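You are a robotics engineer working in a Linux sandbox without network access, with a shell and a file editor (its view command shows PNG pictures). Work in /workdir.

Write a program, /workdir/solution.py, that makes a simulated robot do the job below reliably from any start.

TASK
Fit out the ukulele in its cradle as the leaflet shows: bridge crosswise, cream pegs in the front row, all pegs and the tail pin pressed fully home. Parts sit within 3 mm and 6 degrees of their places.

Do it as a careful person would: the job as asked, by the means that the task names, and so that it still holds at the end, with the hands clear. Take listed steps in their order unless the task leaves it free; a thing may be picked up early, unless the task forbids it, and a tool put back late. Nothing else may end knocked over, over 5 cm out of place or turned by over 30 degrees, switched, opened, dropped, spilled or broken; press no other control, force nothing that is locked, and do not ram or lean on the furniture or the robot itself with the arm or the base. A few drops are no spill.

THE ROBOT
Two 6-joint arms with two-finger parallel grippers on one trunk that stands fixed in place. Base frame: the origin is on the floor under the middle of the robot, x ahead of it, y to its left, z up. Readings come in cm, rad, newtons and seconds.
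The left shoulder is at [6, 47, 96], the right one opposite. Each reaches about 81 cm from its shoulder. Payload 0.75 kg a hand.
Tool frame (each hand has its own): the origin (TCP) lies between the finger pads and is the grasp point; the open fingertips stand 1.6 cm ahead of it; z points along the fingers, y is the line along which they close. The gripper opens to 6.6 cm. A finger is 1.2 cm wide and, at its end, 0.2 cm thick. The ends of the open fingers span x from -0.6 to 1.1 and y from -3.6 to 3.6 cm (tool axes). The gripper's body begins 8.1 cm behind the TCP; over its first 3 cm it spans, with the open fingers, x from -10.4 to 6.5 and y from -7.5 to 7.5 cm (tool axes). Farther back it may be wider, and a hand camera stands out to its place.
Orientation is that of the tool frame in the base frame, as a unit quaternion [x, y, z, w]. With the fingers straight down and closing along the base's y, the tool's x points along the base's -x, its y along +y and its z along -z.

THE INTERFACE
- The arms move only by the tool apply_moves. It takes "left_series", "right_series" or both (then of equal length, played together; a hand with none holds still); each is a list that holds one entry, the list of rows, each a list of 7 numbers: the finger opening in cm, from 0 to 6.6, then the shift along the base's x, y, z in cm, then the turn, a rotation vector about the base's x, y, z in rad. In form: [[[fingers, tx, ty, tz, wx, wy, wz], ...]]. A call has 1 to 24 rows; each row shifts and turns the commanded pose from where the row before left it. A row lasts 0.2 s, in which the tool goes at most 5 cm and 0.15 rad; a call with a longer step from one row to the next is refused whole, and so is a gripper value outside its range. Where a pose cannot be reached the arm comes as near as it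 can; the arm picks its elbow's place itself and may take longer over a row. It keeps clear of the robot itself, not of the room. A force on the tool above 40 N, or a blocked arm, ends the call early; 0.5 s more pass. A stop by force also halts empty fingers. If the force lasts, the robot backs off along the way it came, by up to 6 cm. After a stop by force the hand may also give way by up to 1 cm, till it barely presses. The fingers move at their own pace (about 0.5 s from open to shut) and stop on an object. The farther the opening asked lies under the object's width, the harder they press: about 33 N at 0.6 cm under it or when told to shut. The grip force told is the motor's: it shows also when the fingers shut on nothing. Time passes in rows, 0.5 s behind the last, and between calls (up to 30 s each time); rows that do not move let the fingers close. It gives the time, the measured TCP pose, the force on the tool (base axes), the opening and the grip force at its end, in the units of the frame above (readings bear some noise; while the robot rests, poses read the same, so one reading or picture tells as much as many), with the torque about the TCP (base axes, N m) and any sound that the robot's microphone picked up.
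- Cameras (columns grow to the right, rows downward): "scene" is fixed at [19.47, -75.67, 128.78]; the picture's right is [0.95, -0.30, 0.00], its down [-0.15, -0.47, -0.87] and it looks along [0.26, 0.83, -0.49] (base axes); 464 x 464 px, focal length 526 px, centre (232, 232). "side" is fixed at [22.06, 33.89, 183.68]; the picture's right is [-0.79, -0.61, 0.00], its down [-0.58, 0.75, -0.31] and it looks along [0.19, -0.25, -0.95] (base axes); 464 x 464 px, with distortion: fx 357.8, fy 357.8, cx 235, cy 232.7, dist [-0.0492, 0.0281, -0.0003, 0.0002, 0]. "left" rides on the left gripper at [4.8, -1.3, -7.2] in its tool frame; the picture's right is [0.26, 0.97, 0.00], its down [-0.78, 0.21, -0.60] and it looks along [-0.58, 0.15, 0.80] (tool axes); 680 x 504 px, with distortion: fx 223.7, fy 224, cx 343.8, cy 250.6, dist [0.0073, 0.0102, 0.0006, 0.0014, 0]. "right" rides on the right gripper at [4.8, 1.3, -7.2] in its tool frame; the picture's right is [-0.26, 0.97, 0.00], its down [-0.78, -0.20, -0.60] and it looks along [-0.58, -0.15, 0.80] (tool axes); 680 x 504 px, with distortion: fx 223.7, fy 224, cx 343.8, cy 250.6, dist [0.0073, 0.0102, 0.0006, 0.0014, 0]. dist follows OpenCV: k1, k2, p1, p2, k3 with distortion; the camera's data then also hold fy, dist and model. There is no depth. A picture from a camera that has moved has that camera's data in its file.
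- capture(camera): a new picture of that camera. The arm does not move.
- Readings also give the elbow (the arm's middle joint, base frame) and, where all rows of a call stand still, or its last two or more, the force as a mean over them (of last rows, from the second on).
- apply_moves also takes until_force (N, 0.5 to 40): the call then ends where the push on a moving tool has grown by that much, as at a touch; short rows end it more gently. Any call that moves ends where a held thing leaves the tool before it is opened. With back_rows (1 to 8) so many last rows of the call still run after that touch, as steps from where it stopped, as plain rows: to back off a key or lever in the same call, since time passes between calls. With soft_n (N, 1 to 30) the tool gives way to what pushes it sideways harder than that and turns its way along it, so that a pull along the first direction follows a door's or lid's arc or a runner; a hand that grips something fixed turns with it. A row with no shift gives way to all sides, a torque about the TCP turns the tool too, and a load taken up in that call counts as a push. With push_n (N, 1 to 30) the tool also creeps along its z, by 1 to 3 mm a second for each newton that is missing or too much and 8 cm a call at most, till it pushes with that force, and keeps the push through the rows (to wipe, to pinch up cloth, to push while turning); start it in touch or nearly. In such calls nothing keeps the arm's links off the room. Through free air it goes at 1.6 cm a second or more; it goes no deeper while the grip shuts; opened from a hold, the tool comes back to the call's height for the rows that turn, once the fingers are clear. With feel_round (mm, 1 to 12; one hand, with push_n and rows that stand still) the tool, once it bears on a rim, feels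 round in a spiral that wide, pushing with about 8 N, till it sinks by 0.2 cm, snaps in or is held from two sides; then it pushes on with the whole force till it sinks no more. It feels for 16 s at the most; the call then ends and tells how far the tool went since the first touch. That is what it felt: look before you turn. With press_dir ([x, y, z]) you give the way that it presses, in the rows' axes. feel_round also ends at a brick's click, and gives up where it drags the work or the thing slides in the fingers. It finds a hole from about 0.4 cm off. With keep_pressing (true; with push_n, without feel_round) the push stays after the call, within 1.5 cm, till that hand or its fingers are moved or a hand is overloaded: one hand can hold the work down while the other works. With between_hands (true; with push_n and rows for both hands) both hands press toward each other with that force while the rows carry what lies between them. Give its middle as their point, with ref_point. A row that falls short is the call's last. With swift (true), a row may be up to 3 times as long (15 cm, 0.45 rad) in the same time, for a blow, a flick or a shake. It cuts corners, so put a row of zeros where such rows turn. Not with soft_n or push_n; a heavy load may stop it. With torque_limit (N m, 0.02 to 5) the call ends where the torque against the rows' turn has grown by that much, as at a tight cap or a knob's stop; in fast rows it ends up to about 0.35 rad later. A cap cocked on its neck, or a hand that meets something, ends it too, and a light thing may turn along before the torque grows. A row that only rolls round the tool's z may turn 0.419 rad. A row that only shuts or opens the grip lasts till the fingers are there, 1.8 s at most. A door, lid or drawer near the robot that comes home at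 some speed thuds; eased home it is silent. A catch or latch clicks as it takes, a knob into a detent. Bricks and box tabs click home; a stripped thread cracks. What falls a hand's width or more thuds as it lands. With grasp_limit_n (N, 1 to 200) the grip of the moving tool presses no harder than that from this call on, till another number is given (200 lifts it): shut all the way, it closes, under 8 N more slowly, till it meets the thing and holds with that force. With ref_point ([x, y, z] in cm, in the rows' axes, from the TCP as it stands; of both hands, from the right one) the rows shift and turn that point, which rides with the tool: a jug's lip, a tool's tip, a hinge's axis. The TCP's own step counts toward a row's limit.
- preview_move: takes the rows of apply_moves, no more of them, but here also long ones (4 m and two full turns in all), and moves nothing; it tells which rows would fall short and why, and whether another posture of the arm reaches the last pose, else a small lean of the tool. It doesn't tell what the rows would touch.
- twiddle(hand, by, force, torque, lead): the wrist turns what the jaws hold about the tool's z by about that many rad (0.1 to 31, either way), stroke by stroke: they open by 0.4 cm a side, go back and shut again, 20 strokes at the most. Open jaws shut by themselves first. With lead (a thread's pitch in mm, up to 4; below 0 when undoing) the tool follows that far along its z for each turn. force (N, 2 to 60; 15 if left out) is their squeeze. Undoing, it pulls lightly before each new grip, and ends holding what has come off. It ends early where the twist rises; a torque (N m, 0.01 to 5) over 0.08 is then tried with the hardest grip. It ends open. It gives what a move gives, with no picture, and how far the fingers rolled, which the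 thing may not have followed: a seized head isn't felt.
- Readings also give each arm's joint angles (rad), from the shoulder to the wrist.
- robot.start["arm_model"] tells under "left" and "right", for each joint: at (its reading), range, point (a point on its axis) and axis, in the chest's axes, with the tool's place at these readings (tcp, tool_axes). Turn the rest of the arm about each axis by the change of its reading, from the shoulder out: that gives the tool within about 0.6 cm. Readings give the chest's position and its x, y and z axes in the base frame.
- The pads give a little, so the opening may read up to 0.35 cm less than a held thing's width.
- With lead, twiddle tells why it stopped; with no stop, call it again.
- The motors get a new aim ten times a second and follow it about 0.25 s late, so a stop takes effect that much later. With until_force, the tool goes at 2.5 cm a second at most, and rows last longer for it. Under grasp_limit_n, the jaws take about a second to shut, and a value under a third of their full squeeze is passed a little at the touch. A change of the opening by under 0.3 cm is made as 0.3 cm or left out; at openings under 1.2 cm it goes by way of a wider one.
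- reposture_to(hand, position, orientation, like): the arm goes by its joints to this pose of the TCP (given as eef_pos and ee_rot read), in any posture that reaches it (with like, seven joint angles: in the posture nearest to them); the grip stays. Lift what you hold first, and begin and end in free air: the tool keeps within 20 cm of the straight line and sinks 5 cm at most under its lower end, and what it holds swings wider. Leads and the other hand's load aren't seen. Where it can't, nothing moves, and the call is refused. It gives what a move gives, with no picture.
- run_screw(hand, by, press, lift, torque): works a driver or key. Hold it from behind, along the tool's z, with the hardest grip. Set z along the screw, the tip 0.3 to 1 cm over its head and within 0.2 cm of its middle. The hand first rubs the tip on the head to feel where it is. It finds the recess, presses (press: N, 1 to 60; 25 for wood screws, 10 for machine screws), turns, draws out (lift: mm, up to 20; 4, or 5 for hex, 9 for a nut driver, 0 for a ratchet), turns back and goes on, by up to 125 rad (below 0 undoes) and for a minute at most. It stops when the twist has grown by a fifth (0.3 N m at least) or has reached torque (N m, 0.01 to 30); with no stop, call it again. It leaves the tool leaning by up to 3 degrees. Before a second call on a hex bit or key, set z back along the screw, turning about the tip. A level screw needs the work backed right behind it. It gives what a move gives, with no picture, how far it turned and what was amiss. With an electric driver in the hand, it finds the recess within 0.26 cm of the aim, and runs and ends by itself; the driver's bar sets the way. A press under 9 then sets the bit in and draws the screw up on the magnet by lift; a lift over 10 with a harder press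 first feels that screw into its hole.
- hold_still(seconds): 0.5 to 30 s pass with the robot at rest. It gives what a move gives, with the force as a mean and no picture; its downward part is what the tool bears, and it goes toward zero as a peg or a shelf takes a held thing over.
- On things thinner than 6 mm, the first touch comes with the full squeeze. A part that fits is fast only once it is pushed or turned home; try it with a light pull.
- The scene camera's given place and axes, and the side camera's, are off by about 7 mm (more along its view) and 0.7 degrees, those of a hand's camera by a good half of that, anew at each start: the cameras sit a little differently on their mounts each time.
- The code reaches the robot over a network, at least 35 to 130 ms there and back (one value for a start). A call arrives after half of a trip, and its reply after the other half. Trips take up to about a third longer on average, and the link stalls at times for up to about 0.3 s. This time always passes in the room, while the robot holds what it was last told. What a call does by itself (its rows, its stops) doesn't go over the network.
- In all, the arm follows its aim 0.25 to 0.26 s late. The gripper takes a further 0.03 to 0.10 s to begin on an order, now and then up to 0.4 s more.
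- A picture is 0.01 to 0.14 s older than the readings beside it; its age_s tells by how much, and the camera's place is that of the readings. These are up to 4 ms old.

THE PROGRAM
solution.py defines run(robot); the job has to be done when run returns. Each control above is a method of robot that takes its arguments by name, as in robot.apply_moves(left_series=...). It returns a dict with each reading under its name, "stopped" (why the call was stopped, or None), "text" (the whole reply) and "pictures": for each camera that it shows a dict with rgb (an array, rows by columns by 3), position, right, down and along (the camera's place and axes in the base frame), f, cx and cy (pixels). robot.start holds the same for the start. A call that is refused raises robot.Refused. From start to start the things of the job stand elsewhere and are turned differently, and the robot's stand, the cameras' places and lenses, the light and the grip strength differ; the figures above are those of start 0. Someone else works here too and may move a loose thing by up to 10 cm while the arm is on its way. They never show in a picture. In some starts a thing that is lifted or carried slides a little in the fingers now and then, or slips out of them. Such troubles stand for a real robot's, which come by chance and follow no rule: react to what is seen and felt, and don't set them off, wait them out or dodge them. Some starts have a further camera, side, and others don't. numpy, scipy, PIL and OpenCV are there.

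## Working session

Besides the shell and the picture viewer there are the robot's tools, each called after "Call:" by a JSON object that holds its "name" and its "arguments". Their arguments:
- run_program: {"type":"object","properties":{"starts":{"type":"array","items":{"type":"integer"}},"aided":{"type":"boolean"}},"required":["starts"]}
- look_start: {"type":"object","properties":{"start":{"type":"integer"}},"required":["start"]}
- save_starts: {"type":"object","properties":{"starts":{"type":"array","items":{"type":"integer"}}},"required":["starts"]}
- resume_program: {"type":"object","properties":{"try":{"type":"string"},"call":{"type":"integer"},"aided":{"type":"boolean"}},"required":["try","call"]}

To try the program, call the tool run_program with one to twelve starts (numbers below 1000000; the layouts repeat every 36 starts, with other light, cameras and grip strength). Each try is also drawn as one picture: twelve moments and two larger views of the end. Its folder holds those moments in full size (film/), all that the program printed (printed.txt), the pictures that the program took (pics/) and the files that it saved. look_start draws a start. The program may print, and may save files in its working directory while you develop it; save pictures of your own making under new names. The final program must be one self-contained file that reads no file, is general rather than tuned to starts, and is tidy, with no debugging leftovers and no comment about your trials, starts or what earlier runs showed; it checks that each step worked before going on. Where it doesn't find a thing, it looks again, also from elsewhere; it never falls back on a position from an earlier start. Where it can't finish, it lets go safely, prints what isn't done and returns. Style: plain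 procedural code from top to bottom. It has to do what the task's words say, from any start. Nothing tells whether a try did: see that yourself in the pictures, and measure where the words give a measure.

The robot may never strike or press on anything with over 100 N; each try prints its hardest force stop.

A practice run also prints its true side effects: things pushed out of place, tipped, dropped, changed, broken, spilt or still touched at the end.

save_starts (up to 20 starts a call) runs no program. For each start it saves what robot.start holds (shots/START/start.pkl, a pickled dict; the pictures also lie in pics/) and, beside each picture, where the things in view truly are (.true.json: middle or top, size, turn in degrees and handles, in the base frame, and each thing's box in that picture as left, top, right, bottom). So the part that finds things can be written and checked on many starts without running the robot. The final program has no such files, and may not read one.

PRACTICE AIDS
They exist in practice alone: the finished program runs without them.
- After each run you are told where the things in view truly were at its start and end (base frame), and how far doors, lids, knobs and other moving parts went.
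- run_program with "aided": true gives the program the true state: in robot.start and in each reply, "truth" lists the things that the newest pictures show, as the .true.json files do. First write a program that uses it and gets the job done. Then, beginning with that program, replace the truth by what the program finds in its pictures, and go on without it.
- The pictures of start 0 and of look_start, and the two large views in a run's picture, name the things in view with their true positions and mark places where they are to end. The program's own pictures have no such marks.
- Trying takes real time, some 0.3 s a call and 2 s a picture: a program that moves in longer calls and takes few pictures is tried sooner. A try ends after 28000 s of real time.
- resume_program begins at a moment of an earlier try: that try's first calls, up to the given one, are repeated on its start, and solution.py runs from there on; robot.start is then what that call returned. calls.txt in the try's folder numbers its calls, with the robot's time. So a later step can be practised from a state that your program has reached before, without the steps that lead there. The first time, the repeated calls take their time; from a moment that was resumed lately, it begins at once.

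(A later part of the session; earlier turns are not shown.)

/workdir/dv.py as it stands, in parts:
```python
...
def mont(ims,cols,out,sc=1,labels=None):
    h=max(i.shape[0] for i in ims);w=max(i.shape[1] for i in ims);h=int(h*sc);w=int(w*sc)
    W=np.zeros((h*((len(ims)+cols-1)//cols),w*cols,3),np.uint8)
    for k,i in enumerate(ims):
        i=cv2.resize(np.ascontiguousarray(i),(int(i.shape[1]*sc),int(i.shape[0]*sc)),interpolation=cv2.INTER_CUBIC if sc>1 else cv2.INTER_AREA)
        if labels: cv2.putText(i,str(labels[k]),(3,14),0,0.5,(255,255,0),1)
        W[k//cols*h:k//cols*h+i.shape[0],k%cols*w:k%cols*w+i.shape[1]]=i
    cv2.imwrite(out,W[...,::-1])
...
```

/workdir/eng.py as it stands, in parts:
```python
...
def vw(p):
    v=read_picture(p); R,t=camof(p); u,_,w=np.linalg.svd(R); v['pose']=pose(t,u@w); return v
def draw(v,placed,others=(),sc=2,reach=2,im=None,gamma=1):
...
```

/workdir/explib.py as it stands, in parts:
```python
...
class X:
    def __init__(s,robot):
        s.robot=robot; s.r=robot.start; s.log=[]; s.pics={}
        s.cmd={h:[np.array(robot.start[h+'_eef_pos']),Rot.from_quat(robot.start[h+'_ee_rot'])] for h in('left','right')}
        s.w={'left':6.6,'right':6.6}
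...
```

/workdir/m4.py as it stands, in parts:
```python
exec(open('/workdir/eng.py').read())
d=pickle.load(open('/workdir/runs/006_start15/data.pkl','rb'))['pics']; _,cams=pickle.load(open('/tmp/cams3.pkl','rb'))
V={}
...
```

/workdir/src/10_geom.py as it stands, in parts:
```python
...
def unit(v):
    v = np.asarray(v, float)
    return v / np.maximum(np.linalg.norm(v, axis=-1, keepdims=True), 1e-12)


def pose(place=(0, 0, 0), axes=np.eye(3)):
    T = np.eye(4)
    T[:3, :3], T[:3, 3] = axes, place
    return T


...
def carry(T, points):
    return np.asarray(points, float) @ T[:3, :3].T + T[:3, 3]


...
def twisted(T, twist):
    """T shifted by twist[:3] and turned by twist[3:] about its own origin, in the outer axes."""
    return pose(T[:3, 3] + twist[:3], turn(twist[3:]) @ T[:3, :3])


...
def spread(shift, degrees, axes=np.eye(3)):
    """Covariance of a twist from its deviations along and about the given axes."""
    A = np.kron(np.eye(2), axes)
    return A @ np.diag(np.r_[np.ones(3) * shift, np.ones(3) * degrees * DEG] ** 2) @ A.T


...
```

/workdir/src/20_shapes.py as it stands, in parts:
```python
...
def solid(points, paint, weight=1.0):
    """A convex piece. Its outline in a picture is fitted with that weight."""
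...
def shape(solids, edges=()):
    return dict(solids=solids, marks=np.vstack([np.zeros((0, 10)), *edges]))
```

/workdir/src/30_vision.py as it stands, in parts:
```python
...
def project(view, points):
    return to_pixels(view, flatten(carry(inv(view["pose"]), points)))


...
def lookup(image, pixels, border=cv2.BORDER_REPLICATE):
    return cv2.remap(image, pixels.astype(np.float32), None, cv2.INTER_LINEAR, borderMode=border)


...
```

View /workdir/v/m.png

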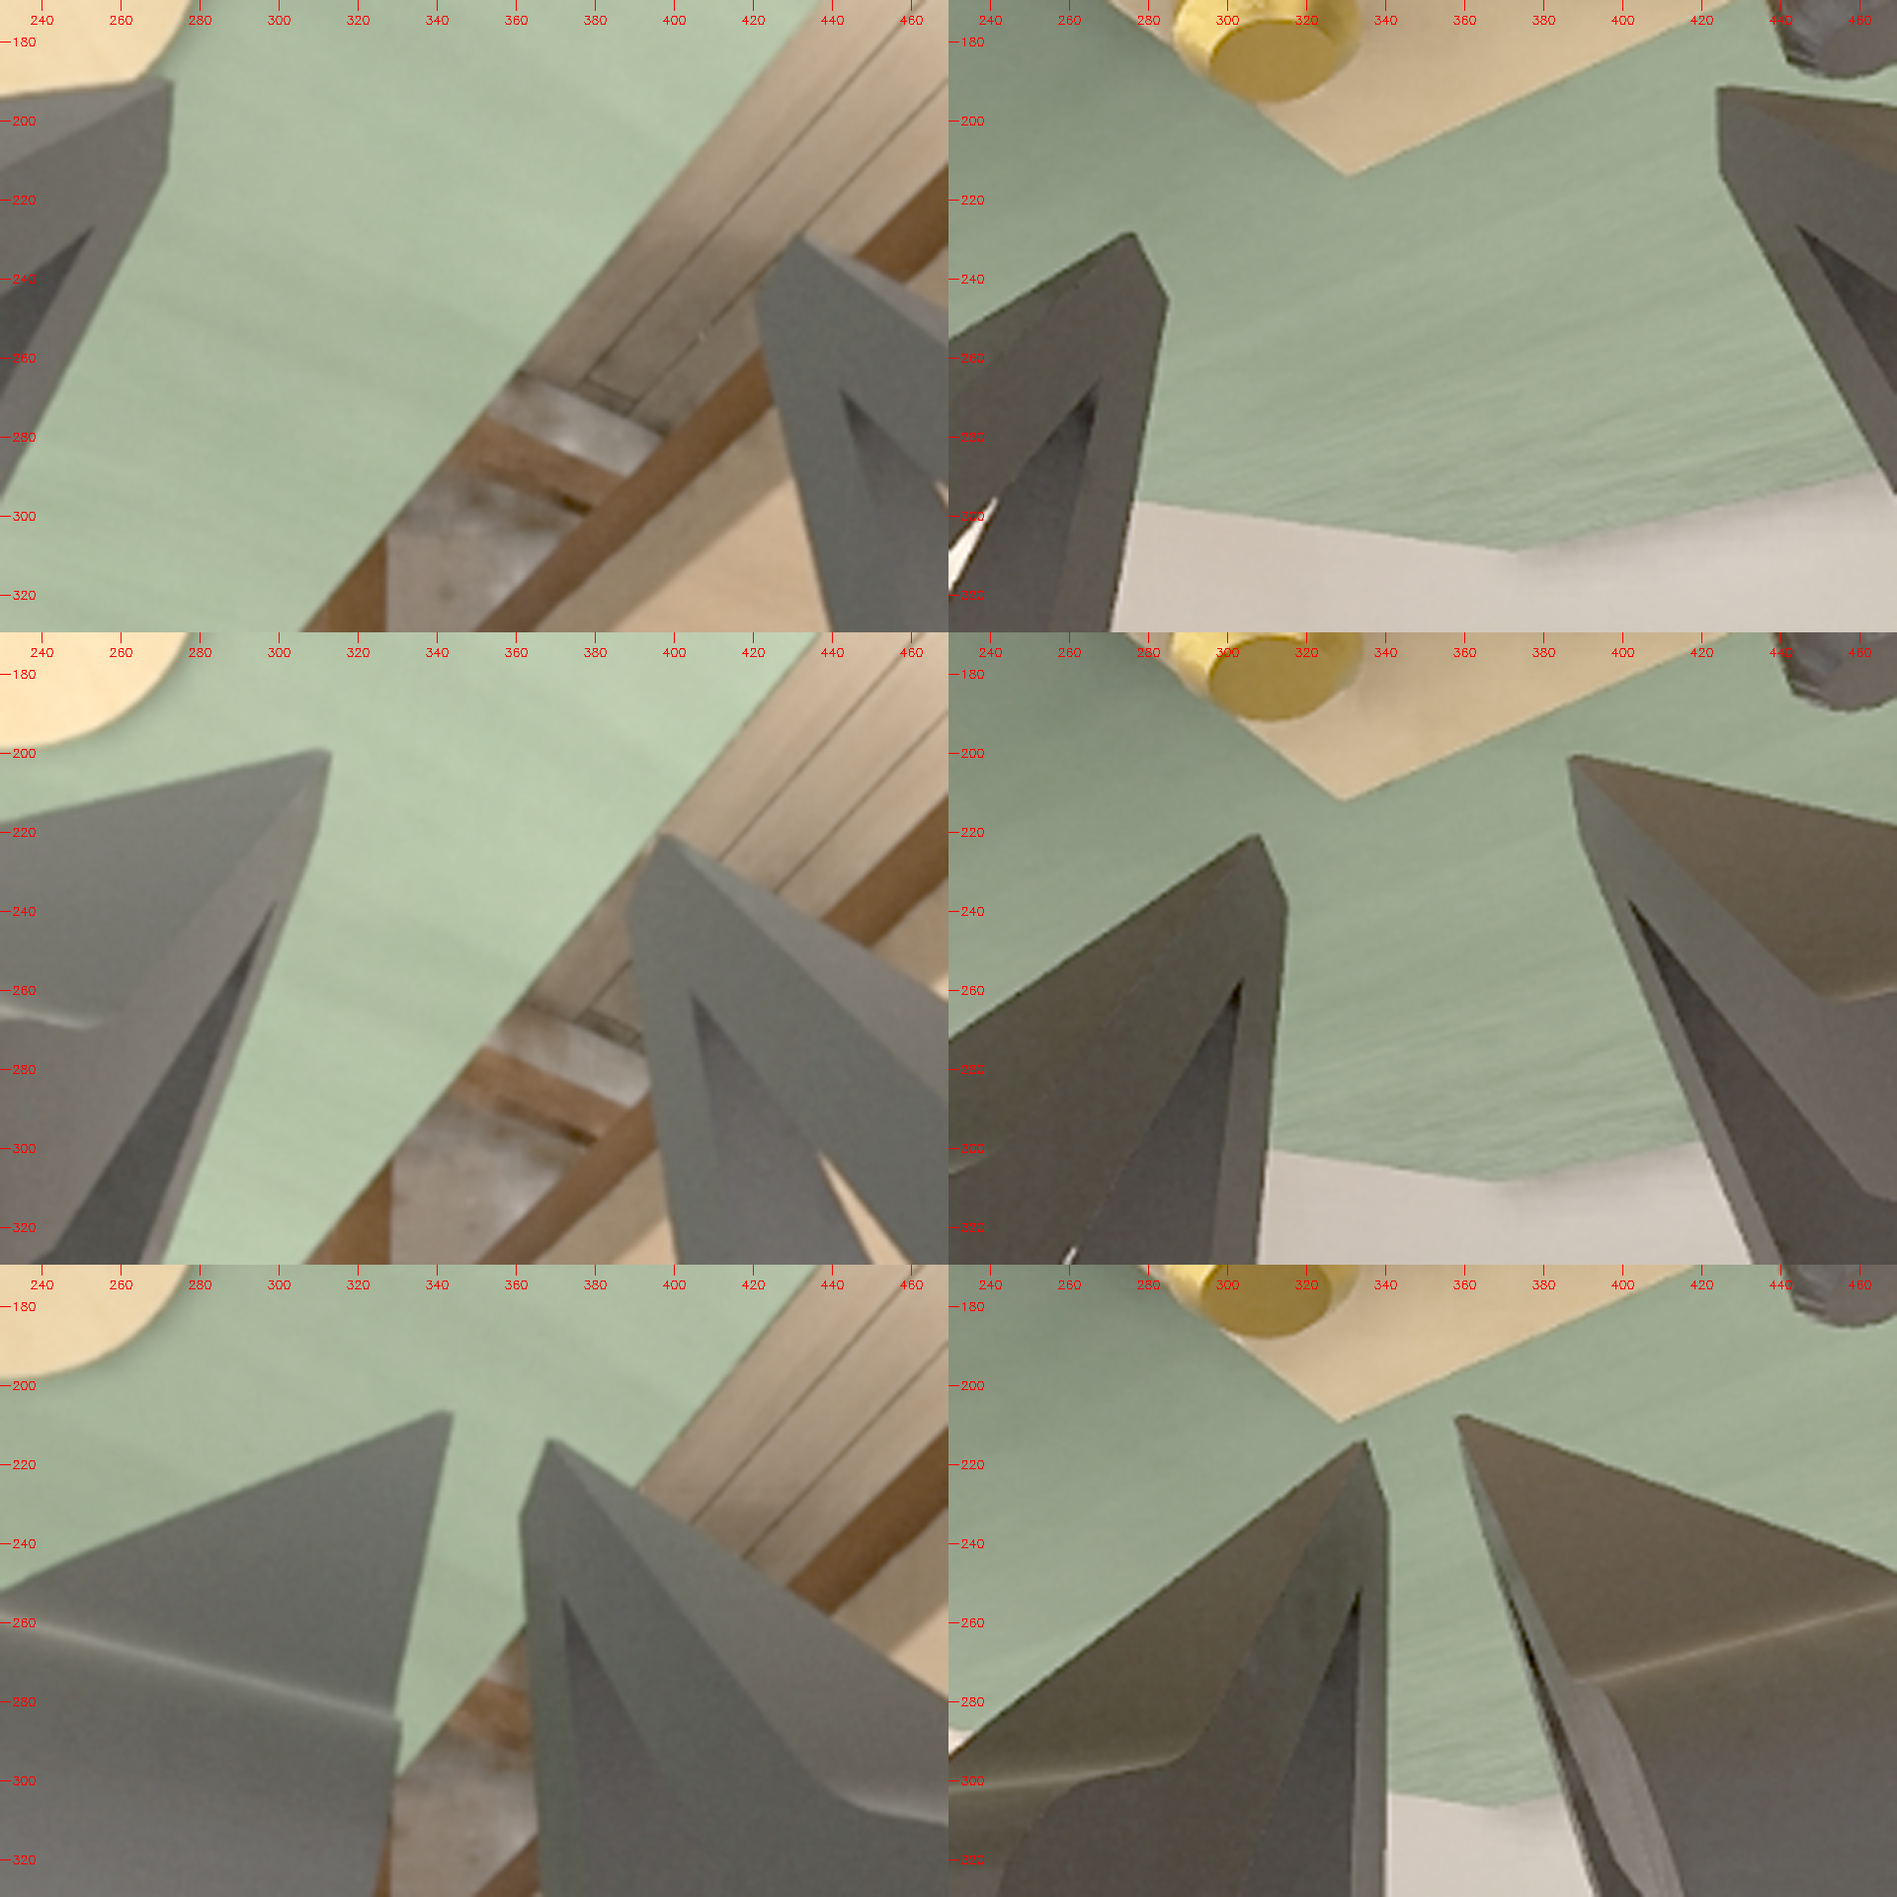

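```bash
cd /workdir; cat > t.py <<'E'
exec(open('/workdir/eng.py').read())
from scipy.optimize import least_squares
D=pickle.load(open('/workdir/runs/006_start15/data.pkl','rb')); d=D['pics']
def tool(k):
    h=d[k]['hand'];r=d[k]['read']; return pose(r[h+'_eef_pos'],Rotation.from_quat(r[h+'_ee_rot']).as_matrix())
def vt(k):
    v=vw(d[k]['pic']); v['pose']=inv(tool(k))@v['pose']; return v
obs={'A':[('l18',-1,273.5,190.5),('l18',1,432,228.5),('l20',-1,313.3,200.8),('l20',1,397.3,220.8),('l22',-1,344.3,207.8),('l22',1,368.3,213.5)],
'B':[('l18',-1,272,213.3),('l18',1,420.5,243.3),('l20',-1,310,220.3),('l20',1,388,238.8),('l22',1,361,233.3)],
'C':[('l18',-1,253.8,226.5),('l18',1,441.5,267),('l20',-1,299.5,237.5),('l20',1,404.3,259.5),('l22',1,371.8,252)]}
V={k:vt(k) for k in d if k[1:] in '18 19 20 21 22 23 41 42 43 44 45 46'}
for k in V: print(k,V[k]['pose'][:3,3])
for n,o in obs.items():
    def f(x): return np.concatenate([project(V[k],np.array([x[0],x[3]+s*(x[1]+d[k]['read']['left_width']/2),x[2]]))-[u,w] for k,s,u,w in o])
    r=least_squares(f,[0,0,1,0]); print(n,r.x,r.fun.round(1))
# carve
P=np.stack(np.meshgrid(np.arange(-5,5,.04),[0],np.arange(-9,3,.04),indexing='ij'),-1)[:,0]
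ims=[]
for k,s in (('l18',-1),('l18',1),('l19',1),('r41',1),('r41',-1),('r42',-1)):
    w=d[k]['read'][d[k]['hand']+'_width']; Q=P+[0,s*w/2,0]
    im=lookup(V[k]['rgb'],project(V[k],Q)); im=(255*(im/255.)**.5).astype(np.uint8)
    for x in range(-5,5): cv2.line(im,(0,(x+5)*25),(8,(x+5)*25),(255,0,0)); cv2.putText(im,str(x),(10,(x+5)*25+4),0,.3,(255,0,0))
    for z in range(-9,3): cv2.line(im,((z+9)*25,0),((z+9)*25,8),(255,0,0)); cv2.putText(im,str(z),((z+9)*25-4,18),0,.3,(255,0,0))
    ims.append(im)
mont(ims,3,'v/m.png',2)
E
python3 t.py
```

```text
l18 [ 4.75  -1.327 -7.256]
l19 [ 4.743 -1.338 -7.236]
l20 [ 4.743 -1.338 -7.236]
l21 [ 4.742 -1.338 -7.246]
l22 [ 4.758 -1.351 -7.233]
l23 [ 4.773 -1.364 -7.254]
r41 [ 4.817  1.333 -7.314]
r42 [ 4.816  1.287 -7.31 ]
r43 [ 4.762  1.272 -7.328]
r44 [ 4.809  1.329 -7.286]
r45 [ 4.809  1.329 -7.286]
r46 [ 4.804  1.328 -7.295]
A [0.934 0.002 0.894 0.243] [-0.6 -0.1 -0.7  0.4  0.5 -0.3  0.1 -0.1  0.2  0.   0.4  0.2]
B [-0.078  0.008  1.049  0.257] [ 0.2 -1.4 -0.7  2.4  0.   0.4  0.1 -0.3  0.3 -1. ]
C [ 0.262  0.193 -0.765  0.251] [-0.4  0.1 -0.2  0.3  0.5 -0.6 -0.3 -0.2  0.4  0.4]
```

View /workdir/v/m.png

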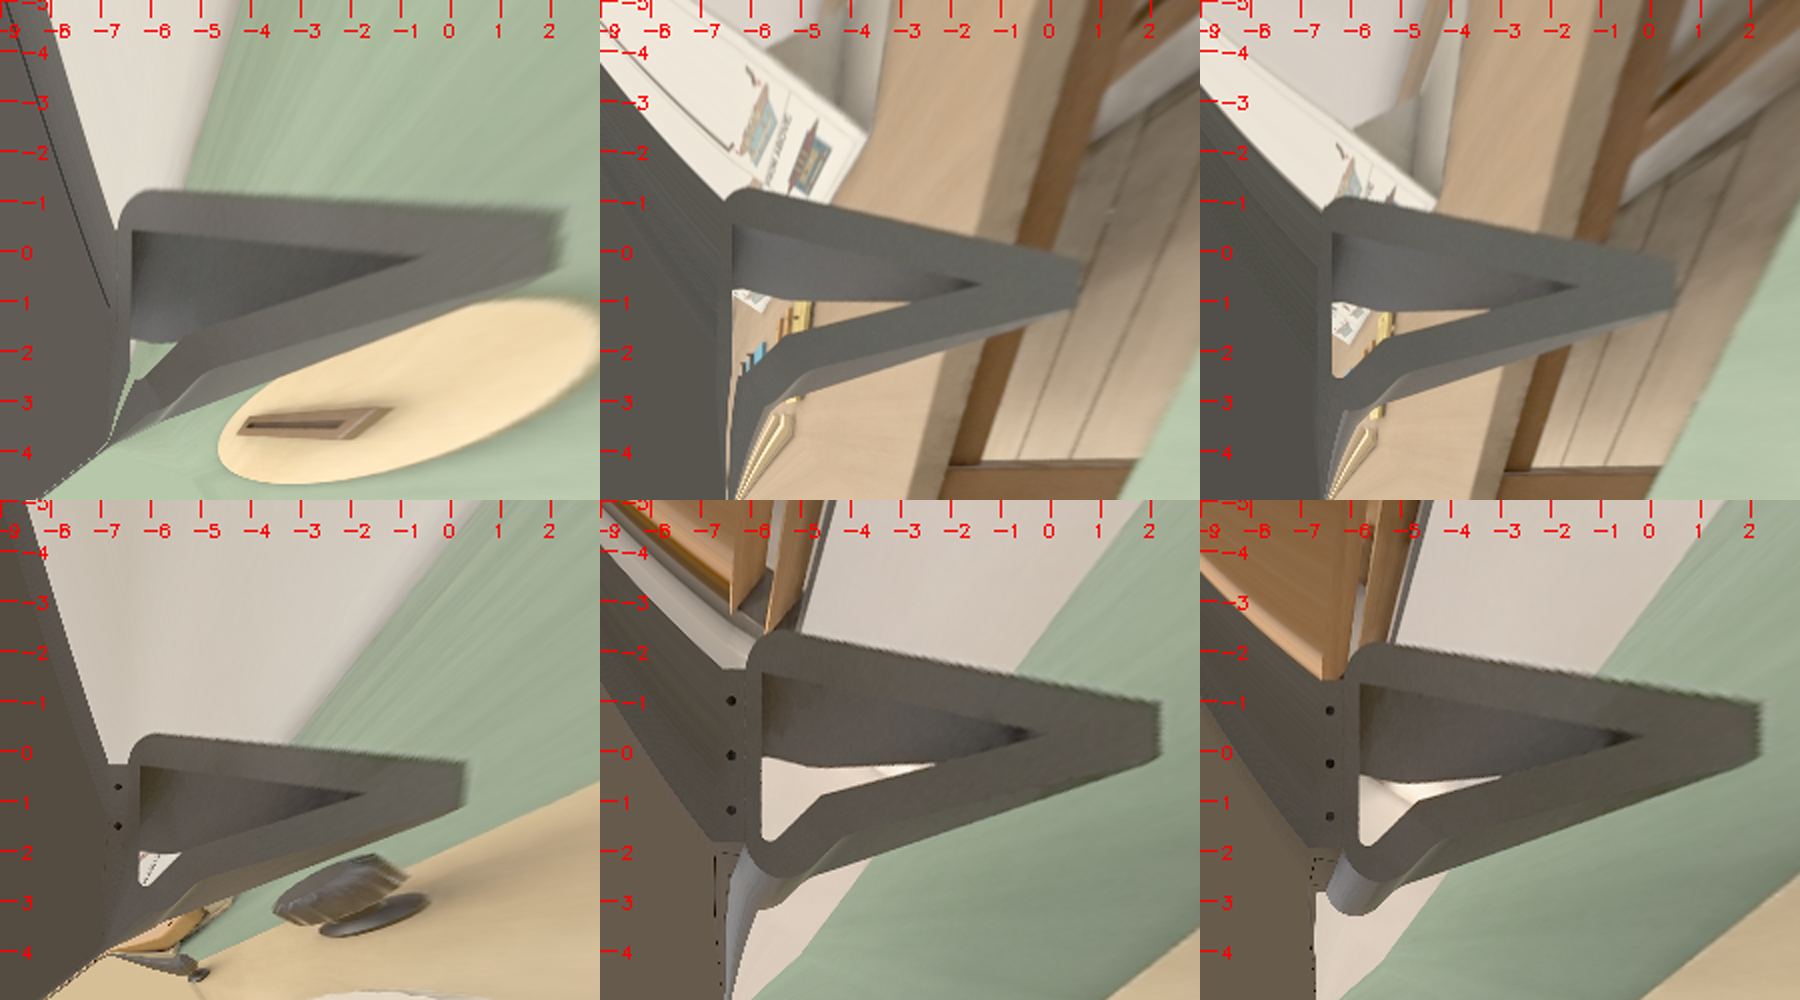

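```bash
cd /workdir; cat > t.py <<'E'
exec(open('/workdir/eng.py').read())
D=pickle.load(open('/workdir/runs/006_start15/data.pkl','rb')); d=D['pics']
ims=[]
for k in ['l19','l21','l22','l23']:
    im=d[k]['pic']['rgb']; im=(255*(im/255.)**0.5).astype(np.uint8)
    x0,x1,y0,y1=0,680,170,504;s=1.4
    c=cv2.resize(im[y0:y1,x0:x1],None,fx=s,fy=s,interpolation=cv2.INTER_CUBIC)
    for x in range(x0,x1,50): cv2.line(c,(int((x-x0)*s),0),(int((x-x0)*s),10),(255,0,0)); cv2.putText(c,str(x),(int((x-x0)*s)-10,24),0,.4,(255,0,0))
    for y in range(200,y1,50): cv2.line(c,(0,int((y-y0)*s)),(10,int((y-y0)*s)),(255,0,0)); cv2.putText(c,str(y),(12,int((y-y0)*s)+6),0,.4,(255,0,0))
    ims.append(c)
mont(ims,2,'v/m.png',1); print(ims[0].shape)
E
python3 t.py
```

```text
(468, 952, 3)
```

View /workdir/v/m.png

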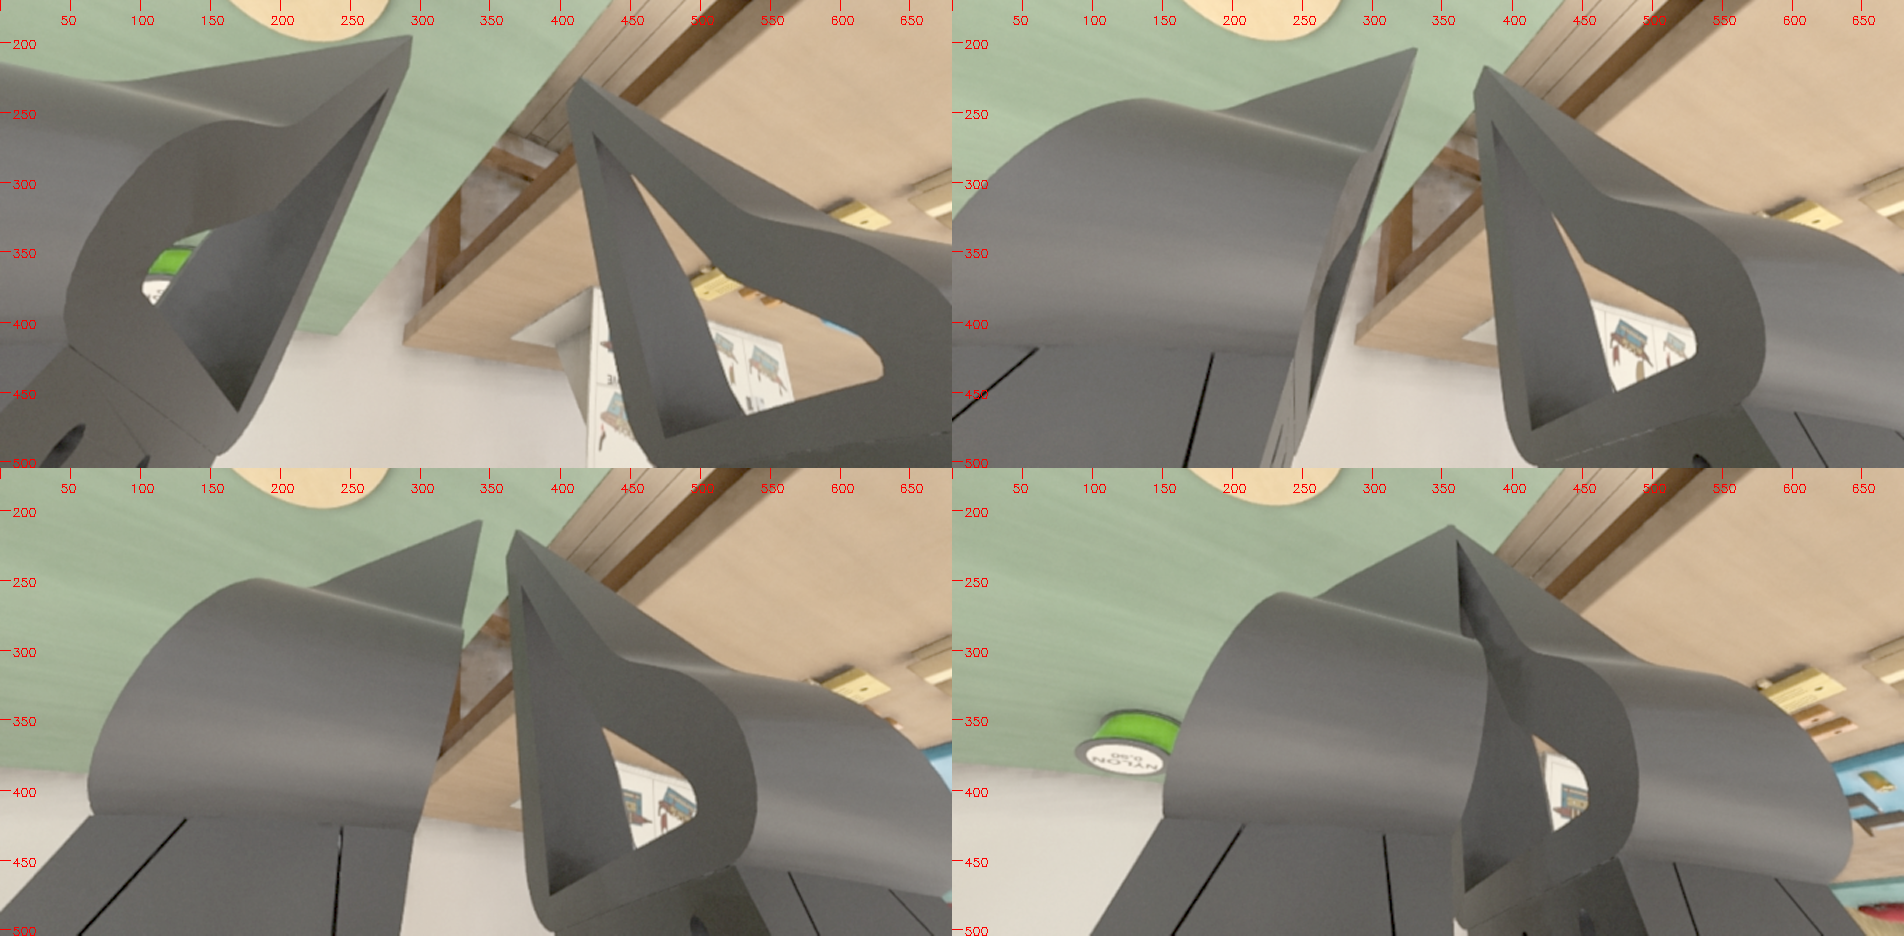

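```bash
cd /workdir; cat > m6.py <<'E'
exec(open('/workdir/eng.py').read())
from scipy.optimize import least_squares
D=pickle.load(open('/workdir/runs/006_start15/data.pkl','rb')); d=D['pics']
def mount(h):
    s=1 if h=='left' else -1
    r=unit([s*0.257,0.966,0]); a=unit([-0.576,s*0.153,0.803]); a=unit(a-r*(a@r))
    return pose([4.8,-s*1.3,-7.25],np.c_[r,np.cross(a,r),a])
def vt(k):
    v=vw(d[k]['pic']); v['pose']=mount(d[k]['hand']); return v
V={k:vt(k) for k in d if k[1:] in '18 19 20 21 22 23 41 42 43 44 45 46'}
obs={'A':[('l18',-1,273.5,190.5),('l18',1,432,228.5),('l20',-1,313.3,200.8),('l20',1,397.3,220.8),('l22',-1,344.3,207.8),('l22',1,368.3,213.5)],
'E':[('l19',-1,209,260.7),('l19',1,534,323),('l21',-1,300,278.6),('l21',1,467,310),('l22',-1,330,285.7),('l22',1,444,306.4)],
'F':[('l19',-1,75,228.6),('l21',-1,193,248),('l22',-1,225.7,255),('l23',-1,263,263),('l21',1,532,315),('l23',1,490,307)],
'G':[('l19',-1,170,464),('l19',1,476,483),('l21',1,414,477),('l22',1,393,475)],
'H':[('l19',-1,48,416),('l21',-1,243,427),('l22',-1,297,430),('l21',1,565,458),('l22',1,525,454),('l23',1,475,448)],
'I':[('l22',-1,66,418),('l23',-1,152,421),('l23',1,640,465)],
'J':[('l21',-1,136,241),('l22',-1,184,249),('l23',-1,236,259),('l23',1,548,317),('l22',1,590,323)]}
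for n,o in obs.items():
    def f(x): return np.concatenate([project(V[k],np.array([x[0],.25+s*(x[1]+d[k]['read']['left_width']/2),x[2]]))-[u,w] for k,s,u,w in o])
    r=least_squares(f,[0,0,1]); print(n,r.x,r.fun.round(1))
E
python3 m6.py
```

```text
A [ 1.018 -0.013  0.837] [-0.9 -0.2 -0.3  0.5  0.3 -0.5 -0.3 -0.2  0.3  0.1 -0.1  0.1]
E [ 2.082  0.557 -4.523] [-2.8  0.5  0.7  0.4  1.2  0.3 -1.1  0.1  0.  -1.4 -1.9 -0.9]
F [ 2.076  2.341 -4.307] [ 9.6  0.3  1.3  1.6  0.5  0.7 -5.7 -1.3  7.   1.8  5.9  1.2]
G [-1.403  0.657 -6.206] [-0.5  0.2  0.5 -0.4 -0.2 -0.2 -0.9  0.1]
H [ 2.033  0.786 -6.519] [ 1.3  1.4  1.3 -1.1 -0.4  0.  -3.1  0.9 -1.6 -0.5  8.1  0.4]
I [ 2.209  2.546 -6.557] [ 5.4 -1.7 -5.2 -2.2  0.7  5.9]
J [ 2.73   2.486 -5.018] [ 5.6 -1.2  3.  -0.5 -5.9 -2.3  8.8  3.6 -5.6  3.1]
```

```bash
cd /workdir; cat >> m6.py <<'E'
def finger(p,s,w):
    wedge=[(p['xa'],0,p['zt']),(p['xb'],0,p['zt']),(p['xa'],p['th'],p['zt']),(p['xb'],p['th'],p['zt']),
       (p['xe'],p['ye'],-4.5),(p['xe'],p['yf'],-4.5),(p['xg'],p['yg'],-6.2),(p['xg'],p['yf']+.3,-6.2),(1.9,.7,-6.2),(1.9,2.5,-6.2)]
    sh=[(x,y,z) for x,z in ((2.1,-4.55),(2.6,-5.05),(2.85,-5.6),(2.75,-6.2),(2.15,-6.6),(0,-6.6),(0,-4.55)) for y in (0.56-(z+4.5)*.11,2.5)]
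    f=lambda q:np.array(q)*[1,s,1]+[0,s*w/2,0]
    return f(wedge),f(sh)
def build(p,it):
    h=it['h'][0]; C=mount(it['h']); T=twisted(C,np.array([p[h+str(i)] for i in range(6)])*[1,1,1,.02,.02,.02])@inv(C)
    so=[]
    for s in(-1,1):
        a,b=finger(p,s,it['w']); so+=[solid(carry(T,a),'black',1),solid(carry(T,b),'black',0)]
    return shape(so)
if __name__=='__main__':
    P=dict(xa=1.0,xb=0.,zt=.85,th=.2,xe=2.08,ye=.56,yf=2.4,xg=-1.8,yg=.66)
    P.update({h+str(i):0. for h in'lr' for i in range(6)}); P['l1']=.25; P['r1']=-.2
    items=[dict(view=V[k],T=np.eye(4),cov=spread(.001,.001),h=d[k]['hand'],w=d[k]['read'][d[k]['hand']+'_width']) for k in V]
    P=ba(build,P,list(P),items,reaches=(10,8,6,4,3,2,2),psig=.3)
    mont([draw(it['view'],[(build(P,it),np.eye(4))],sc=1,gamma=.5)[150:] for it in items],3,'v/m.png',.93)
E
python3 m6.py
```

```text
A [ 1.018 -0.013  0.837] [-0.9 -0.2 -0.3  0.5  0.3 -0.5 -0.3 -0.2  0.3  0.1 -0.1  0.1]
E [ 2.082  0.557 -4.523] [-2.8  0.5  0.7  0.4  1.2  0.3 -1.1  0.1  0.  -1.4 -1.9 -0.9]
F [ 2.076  2.341 -4.307] [ 9.6  0.3  1.3  1.6  0.5  0.7 -5.7 -1.3  7.   1.8  5.9  1.2]
G [-1.403  0.657 -6.206] [-0.5  0.2  0.5 -0.4 -0.2 -0.2 -0.9  0.1]
H [ 2.033  0.786 -6.519] [ 1.3  1.4  1.3 -1.1 -0.4  0.  -3.1  0.9 -1.6 -0.5  8.1  0.4]
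I [ 2.209  2.546 -6.557] [ 5.4 -1.7 -5.2 -2.2  0.7  5.9]
J [ 2.73   2.486 -5.018] [ 5.6 -1.2  3.  -0.5 -5.9 -2.3  8.8  3.6 -5.6  3.1]
reach 10 mad 0.325 3694
reach 8 mad 0.407 4581
reach 6 mad 0.336 4581
reach 4 mad 0.26 4232
reach 3 mad 0.203 4006
reach 2 mad 0.165 3723
reach 2 mad 0.163 3712
xa=1.139(0.112), xb=0.139(0.113), zt=0.809(0.024), th=0.190(0.018), xe=2.202(0.112), ye=0.585(0.014), yf=2.535(0.013), xg=-2.369(0.113), yg=0.706(0.004), l0=-0.183(0.113), l1=0.269(0.007), l2=0.202(0.026), l3=0.007(0.036), l4=-0.024(0.180), l5=-0.079(0.029), r0=-0.270(0.113), r1=0.396(0.009), r2=0.061(0.027), r3=0.613(0.047), r4=-0.038(0.183), r5=1.886(0.040)
```

View /workdir/v/m.png

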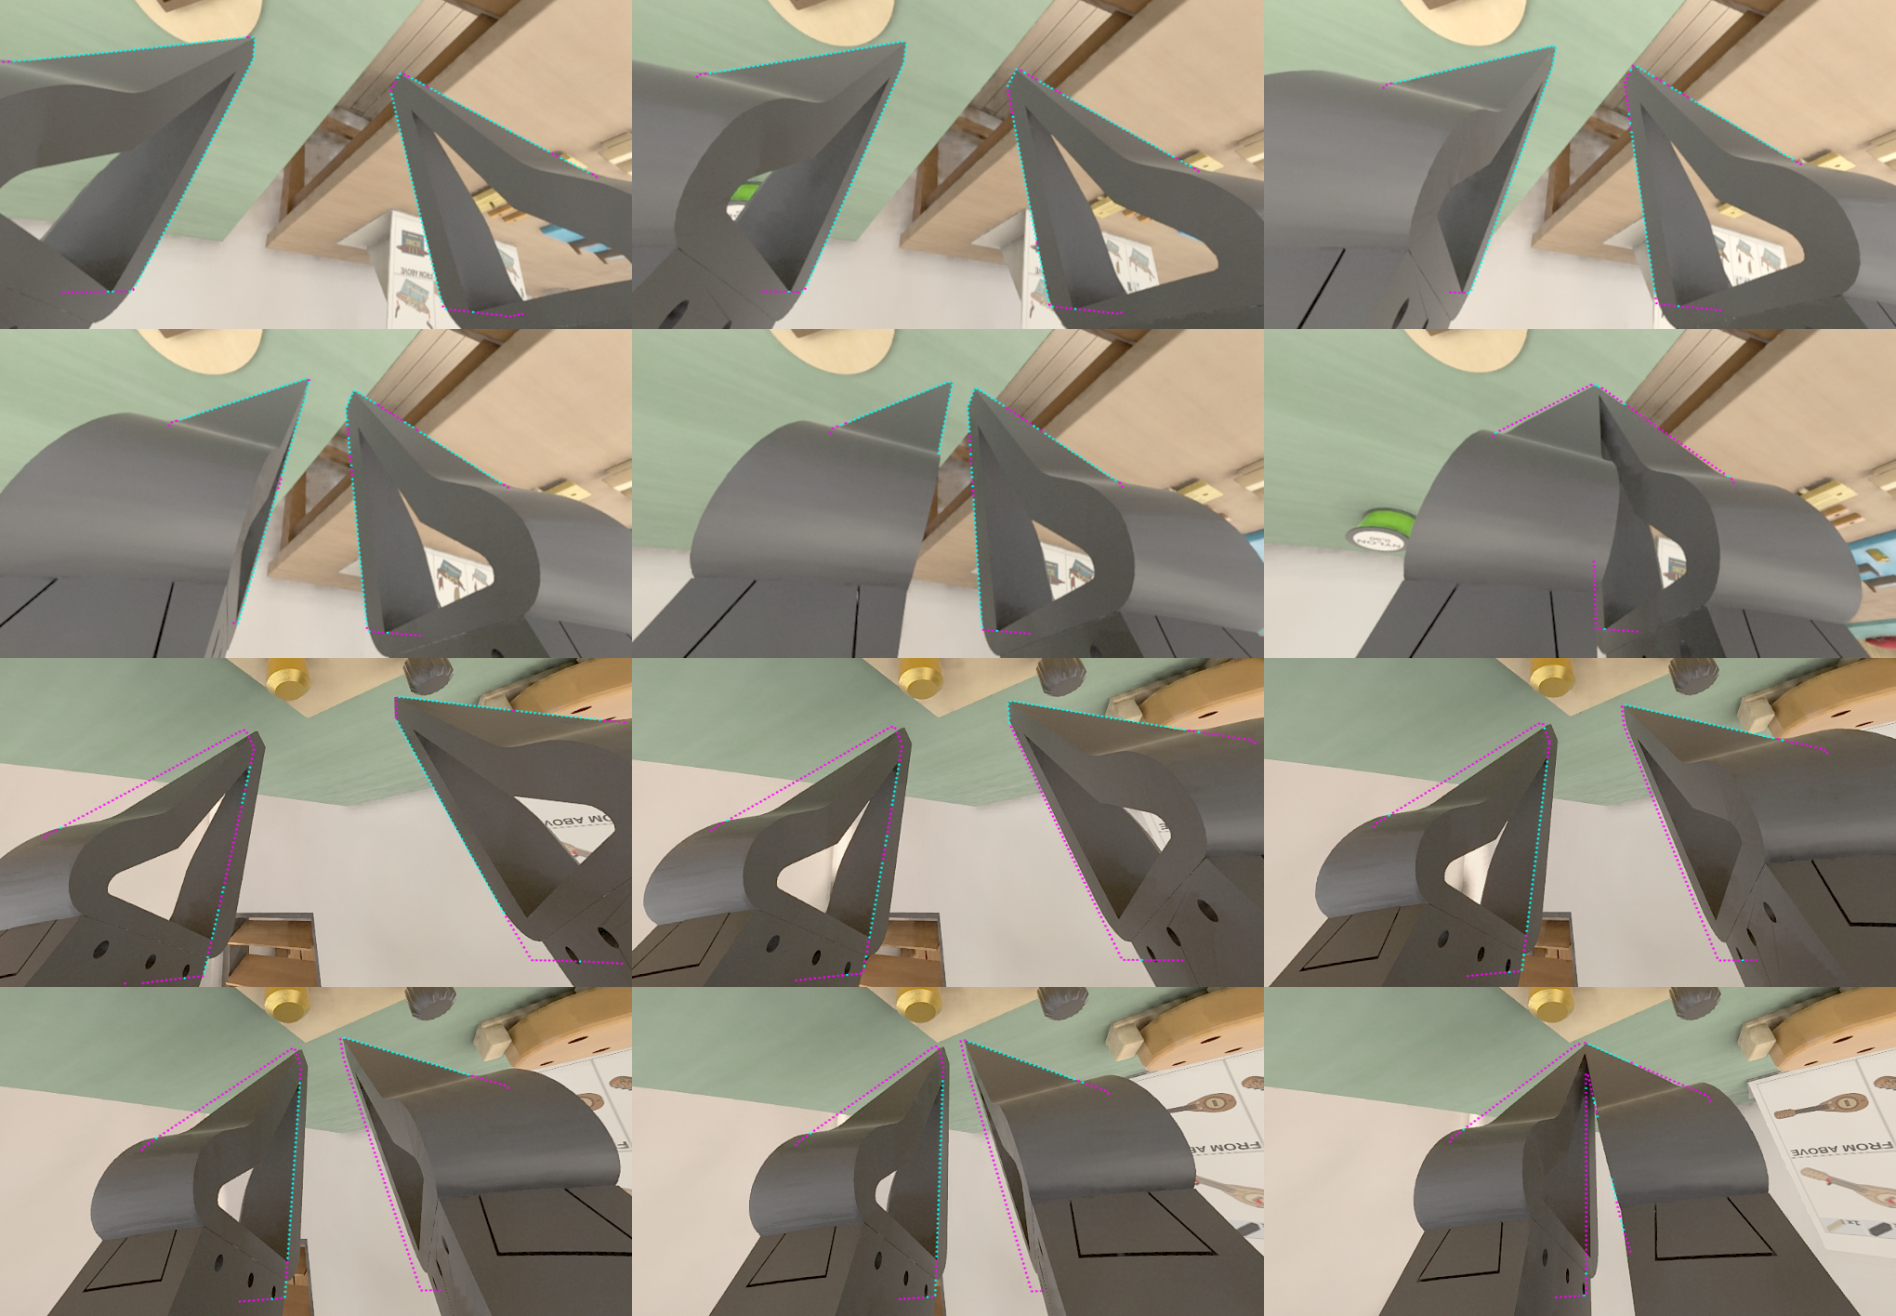

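```bash
cd /workdir; cat > m7.py <<'E'
__name__='x'
exec(open('/workdir/m6.py').read().replace("print(n,r.x,r.fun.round(1))","pass"))
o=[('r41',-1,276.5,228.5),('r41',1,423.5,191.5),('r43',-1,307.5,220.8),('r43',1,386,201),('r45',-1,334,213.5),('r45',1,357,208)]
def f(x): return np.concatenate([project(V[k],np.array([x[0],x[1]+s*(d[k]['read']['right_width']/2),x[2]]))-[u,w] for k,s,u,w in o])
r=least_squares(f,[0,0,1]); print(r.x,r.fun.round(1))
P=dict(xa=1.139,xb=0.139,zt=.81,th=.19,xe=2.2,ye=.585,yf=2.535,xg=-2.37,yg=.706)
P.update({h+str(i):0. for h in'lr' for i in range(6)}); P.update(l0=-.18,l1=.27,l2=.2,r0=r.x[0]-1.139,r1=r.x[1],r2=r.x[2]-.81)
items=[dict(view=V[k],T=np.eye(4),cov=spread(.001,.001),h=d[k]['hand'],w=d[k]['read'][d[k]['hand']+'_width']) for k in V if k not in('l23','r46')]
P=ba(build,P,list(P),items,reaches=(12,10,8,6,4,3,2,2),psig=.3)
mont([draw(it['view'],[(build(P,it),np.eye(4))],sc=1,gamma=.5)[150:] for it in items[4:]],3,'v/m.png',.93)
pickle.dump(P,open('/tmp/fing.pkl','wb'))
E
python3 m7.py
```

```text
[0.494 0.261 1.567] [-0.8 -0.6  0.1  0.6  0.4 -0.7 -0.3  0.3  0.5  0.2  0.   0.2]
reach 12 mad 0.214 4860
reach 10 mad 0.198 4837
reach 8 mad 0.171 4757
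reach 6 mad 0.154 4684
reach 4 mad 0.137 4556
reach 3 mad 0.13 4465
reach 2 mad 0.122 4367
reach 2 mad 0.123 4372
xa=1.175(0.089), xb=0.167(0.089), zt=0.845(0.019), th=0.182(0.015), xe=2.234(0.090), ye=0.585(0.300), yf=2.549(0.012), xg=-2.355(0.089), yg=0.707(0.003), l0=-0.204(0.091), l1=0.264(0.006), l2=0.169(0.025), l3=-0.012(0.035), l4=-0.091(0.170), l5=-0.094(0.028), r0=-0.728(0.091), r1=0.252(0.008), r2=0.764(0.024), r3=-0.038(0.036), r4=0.065(0.170), r5=-0.092(0.035)
```

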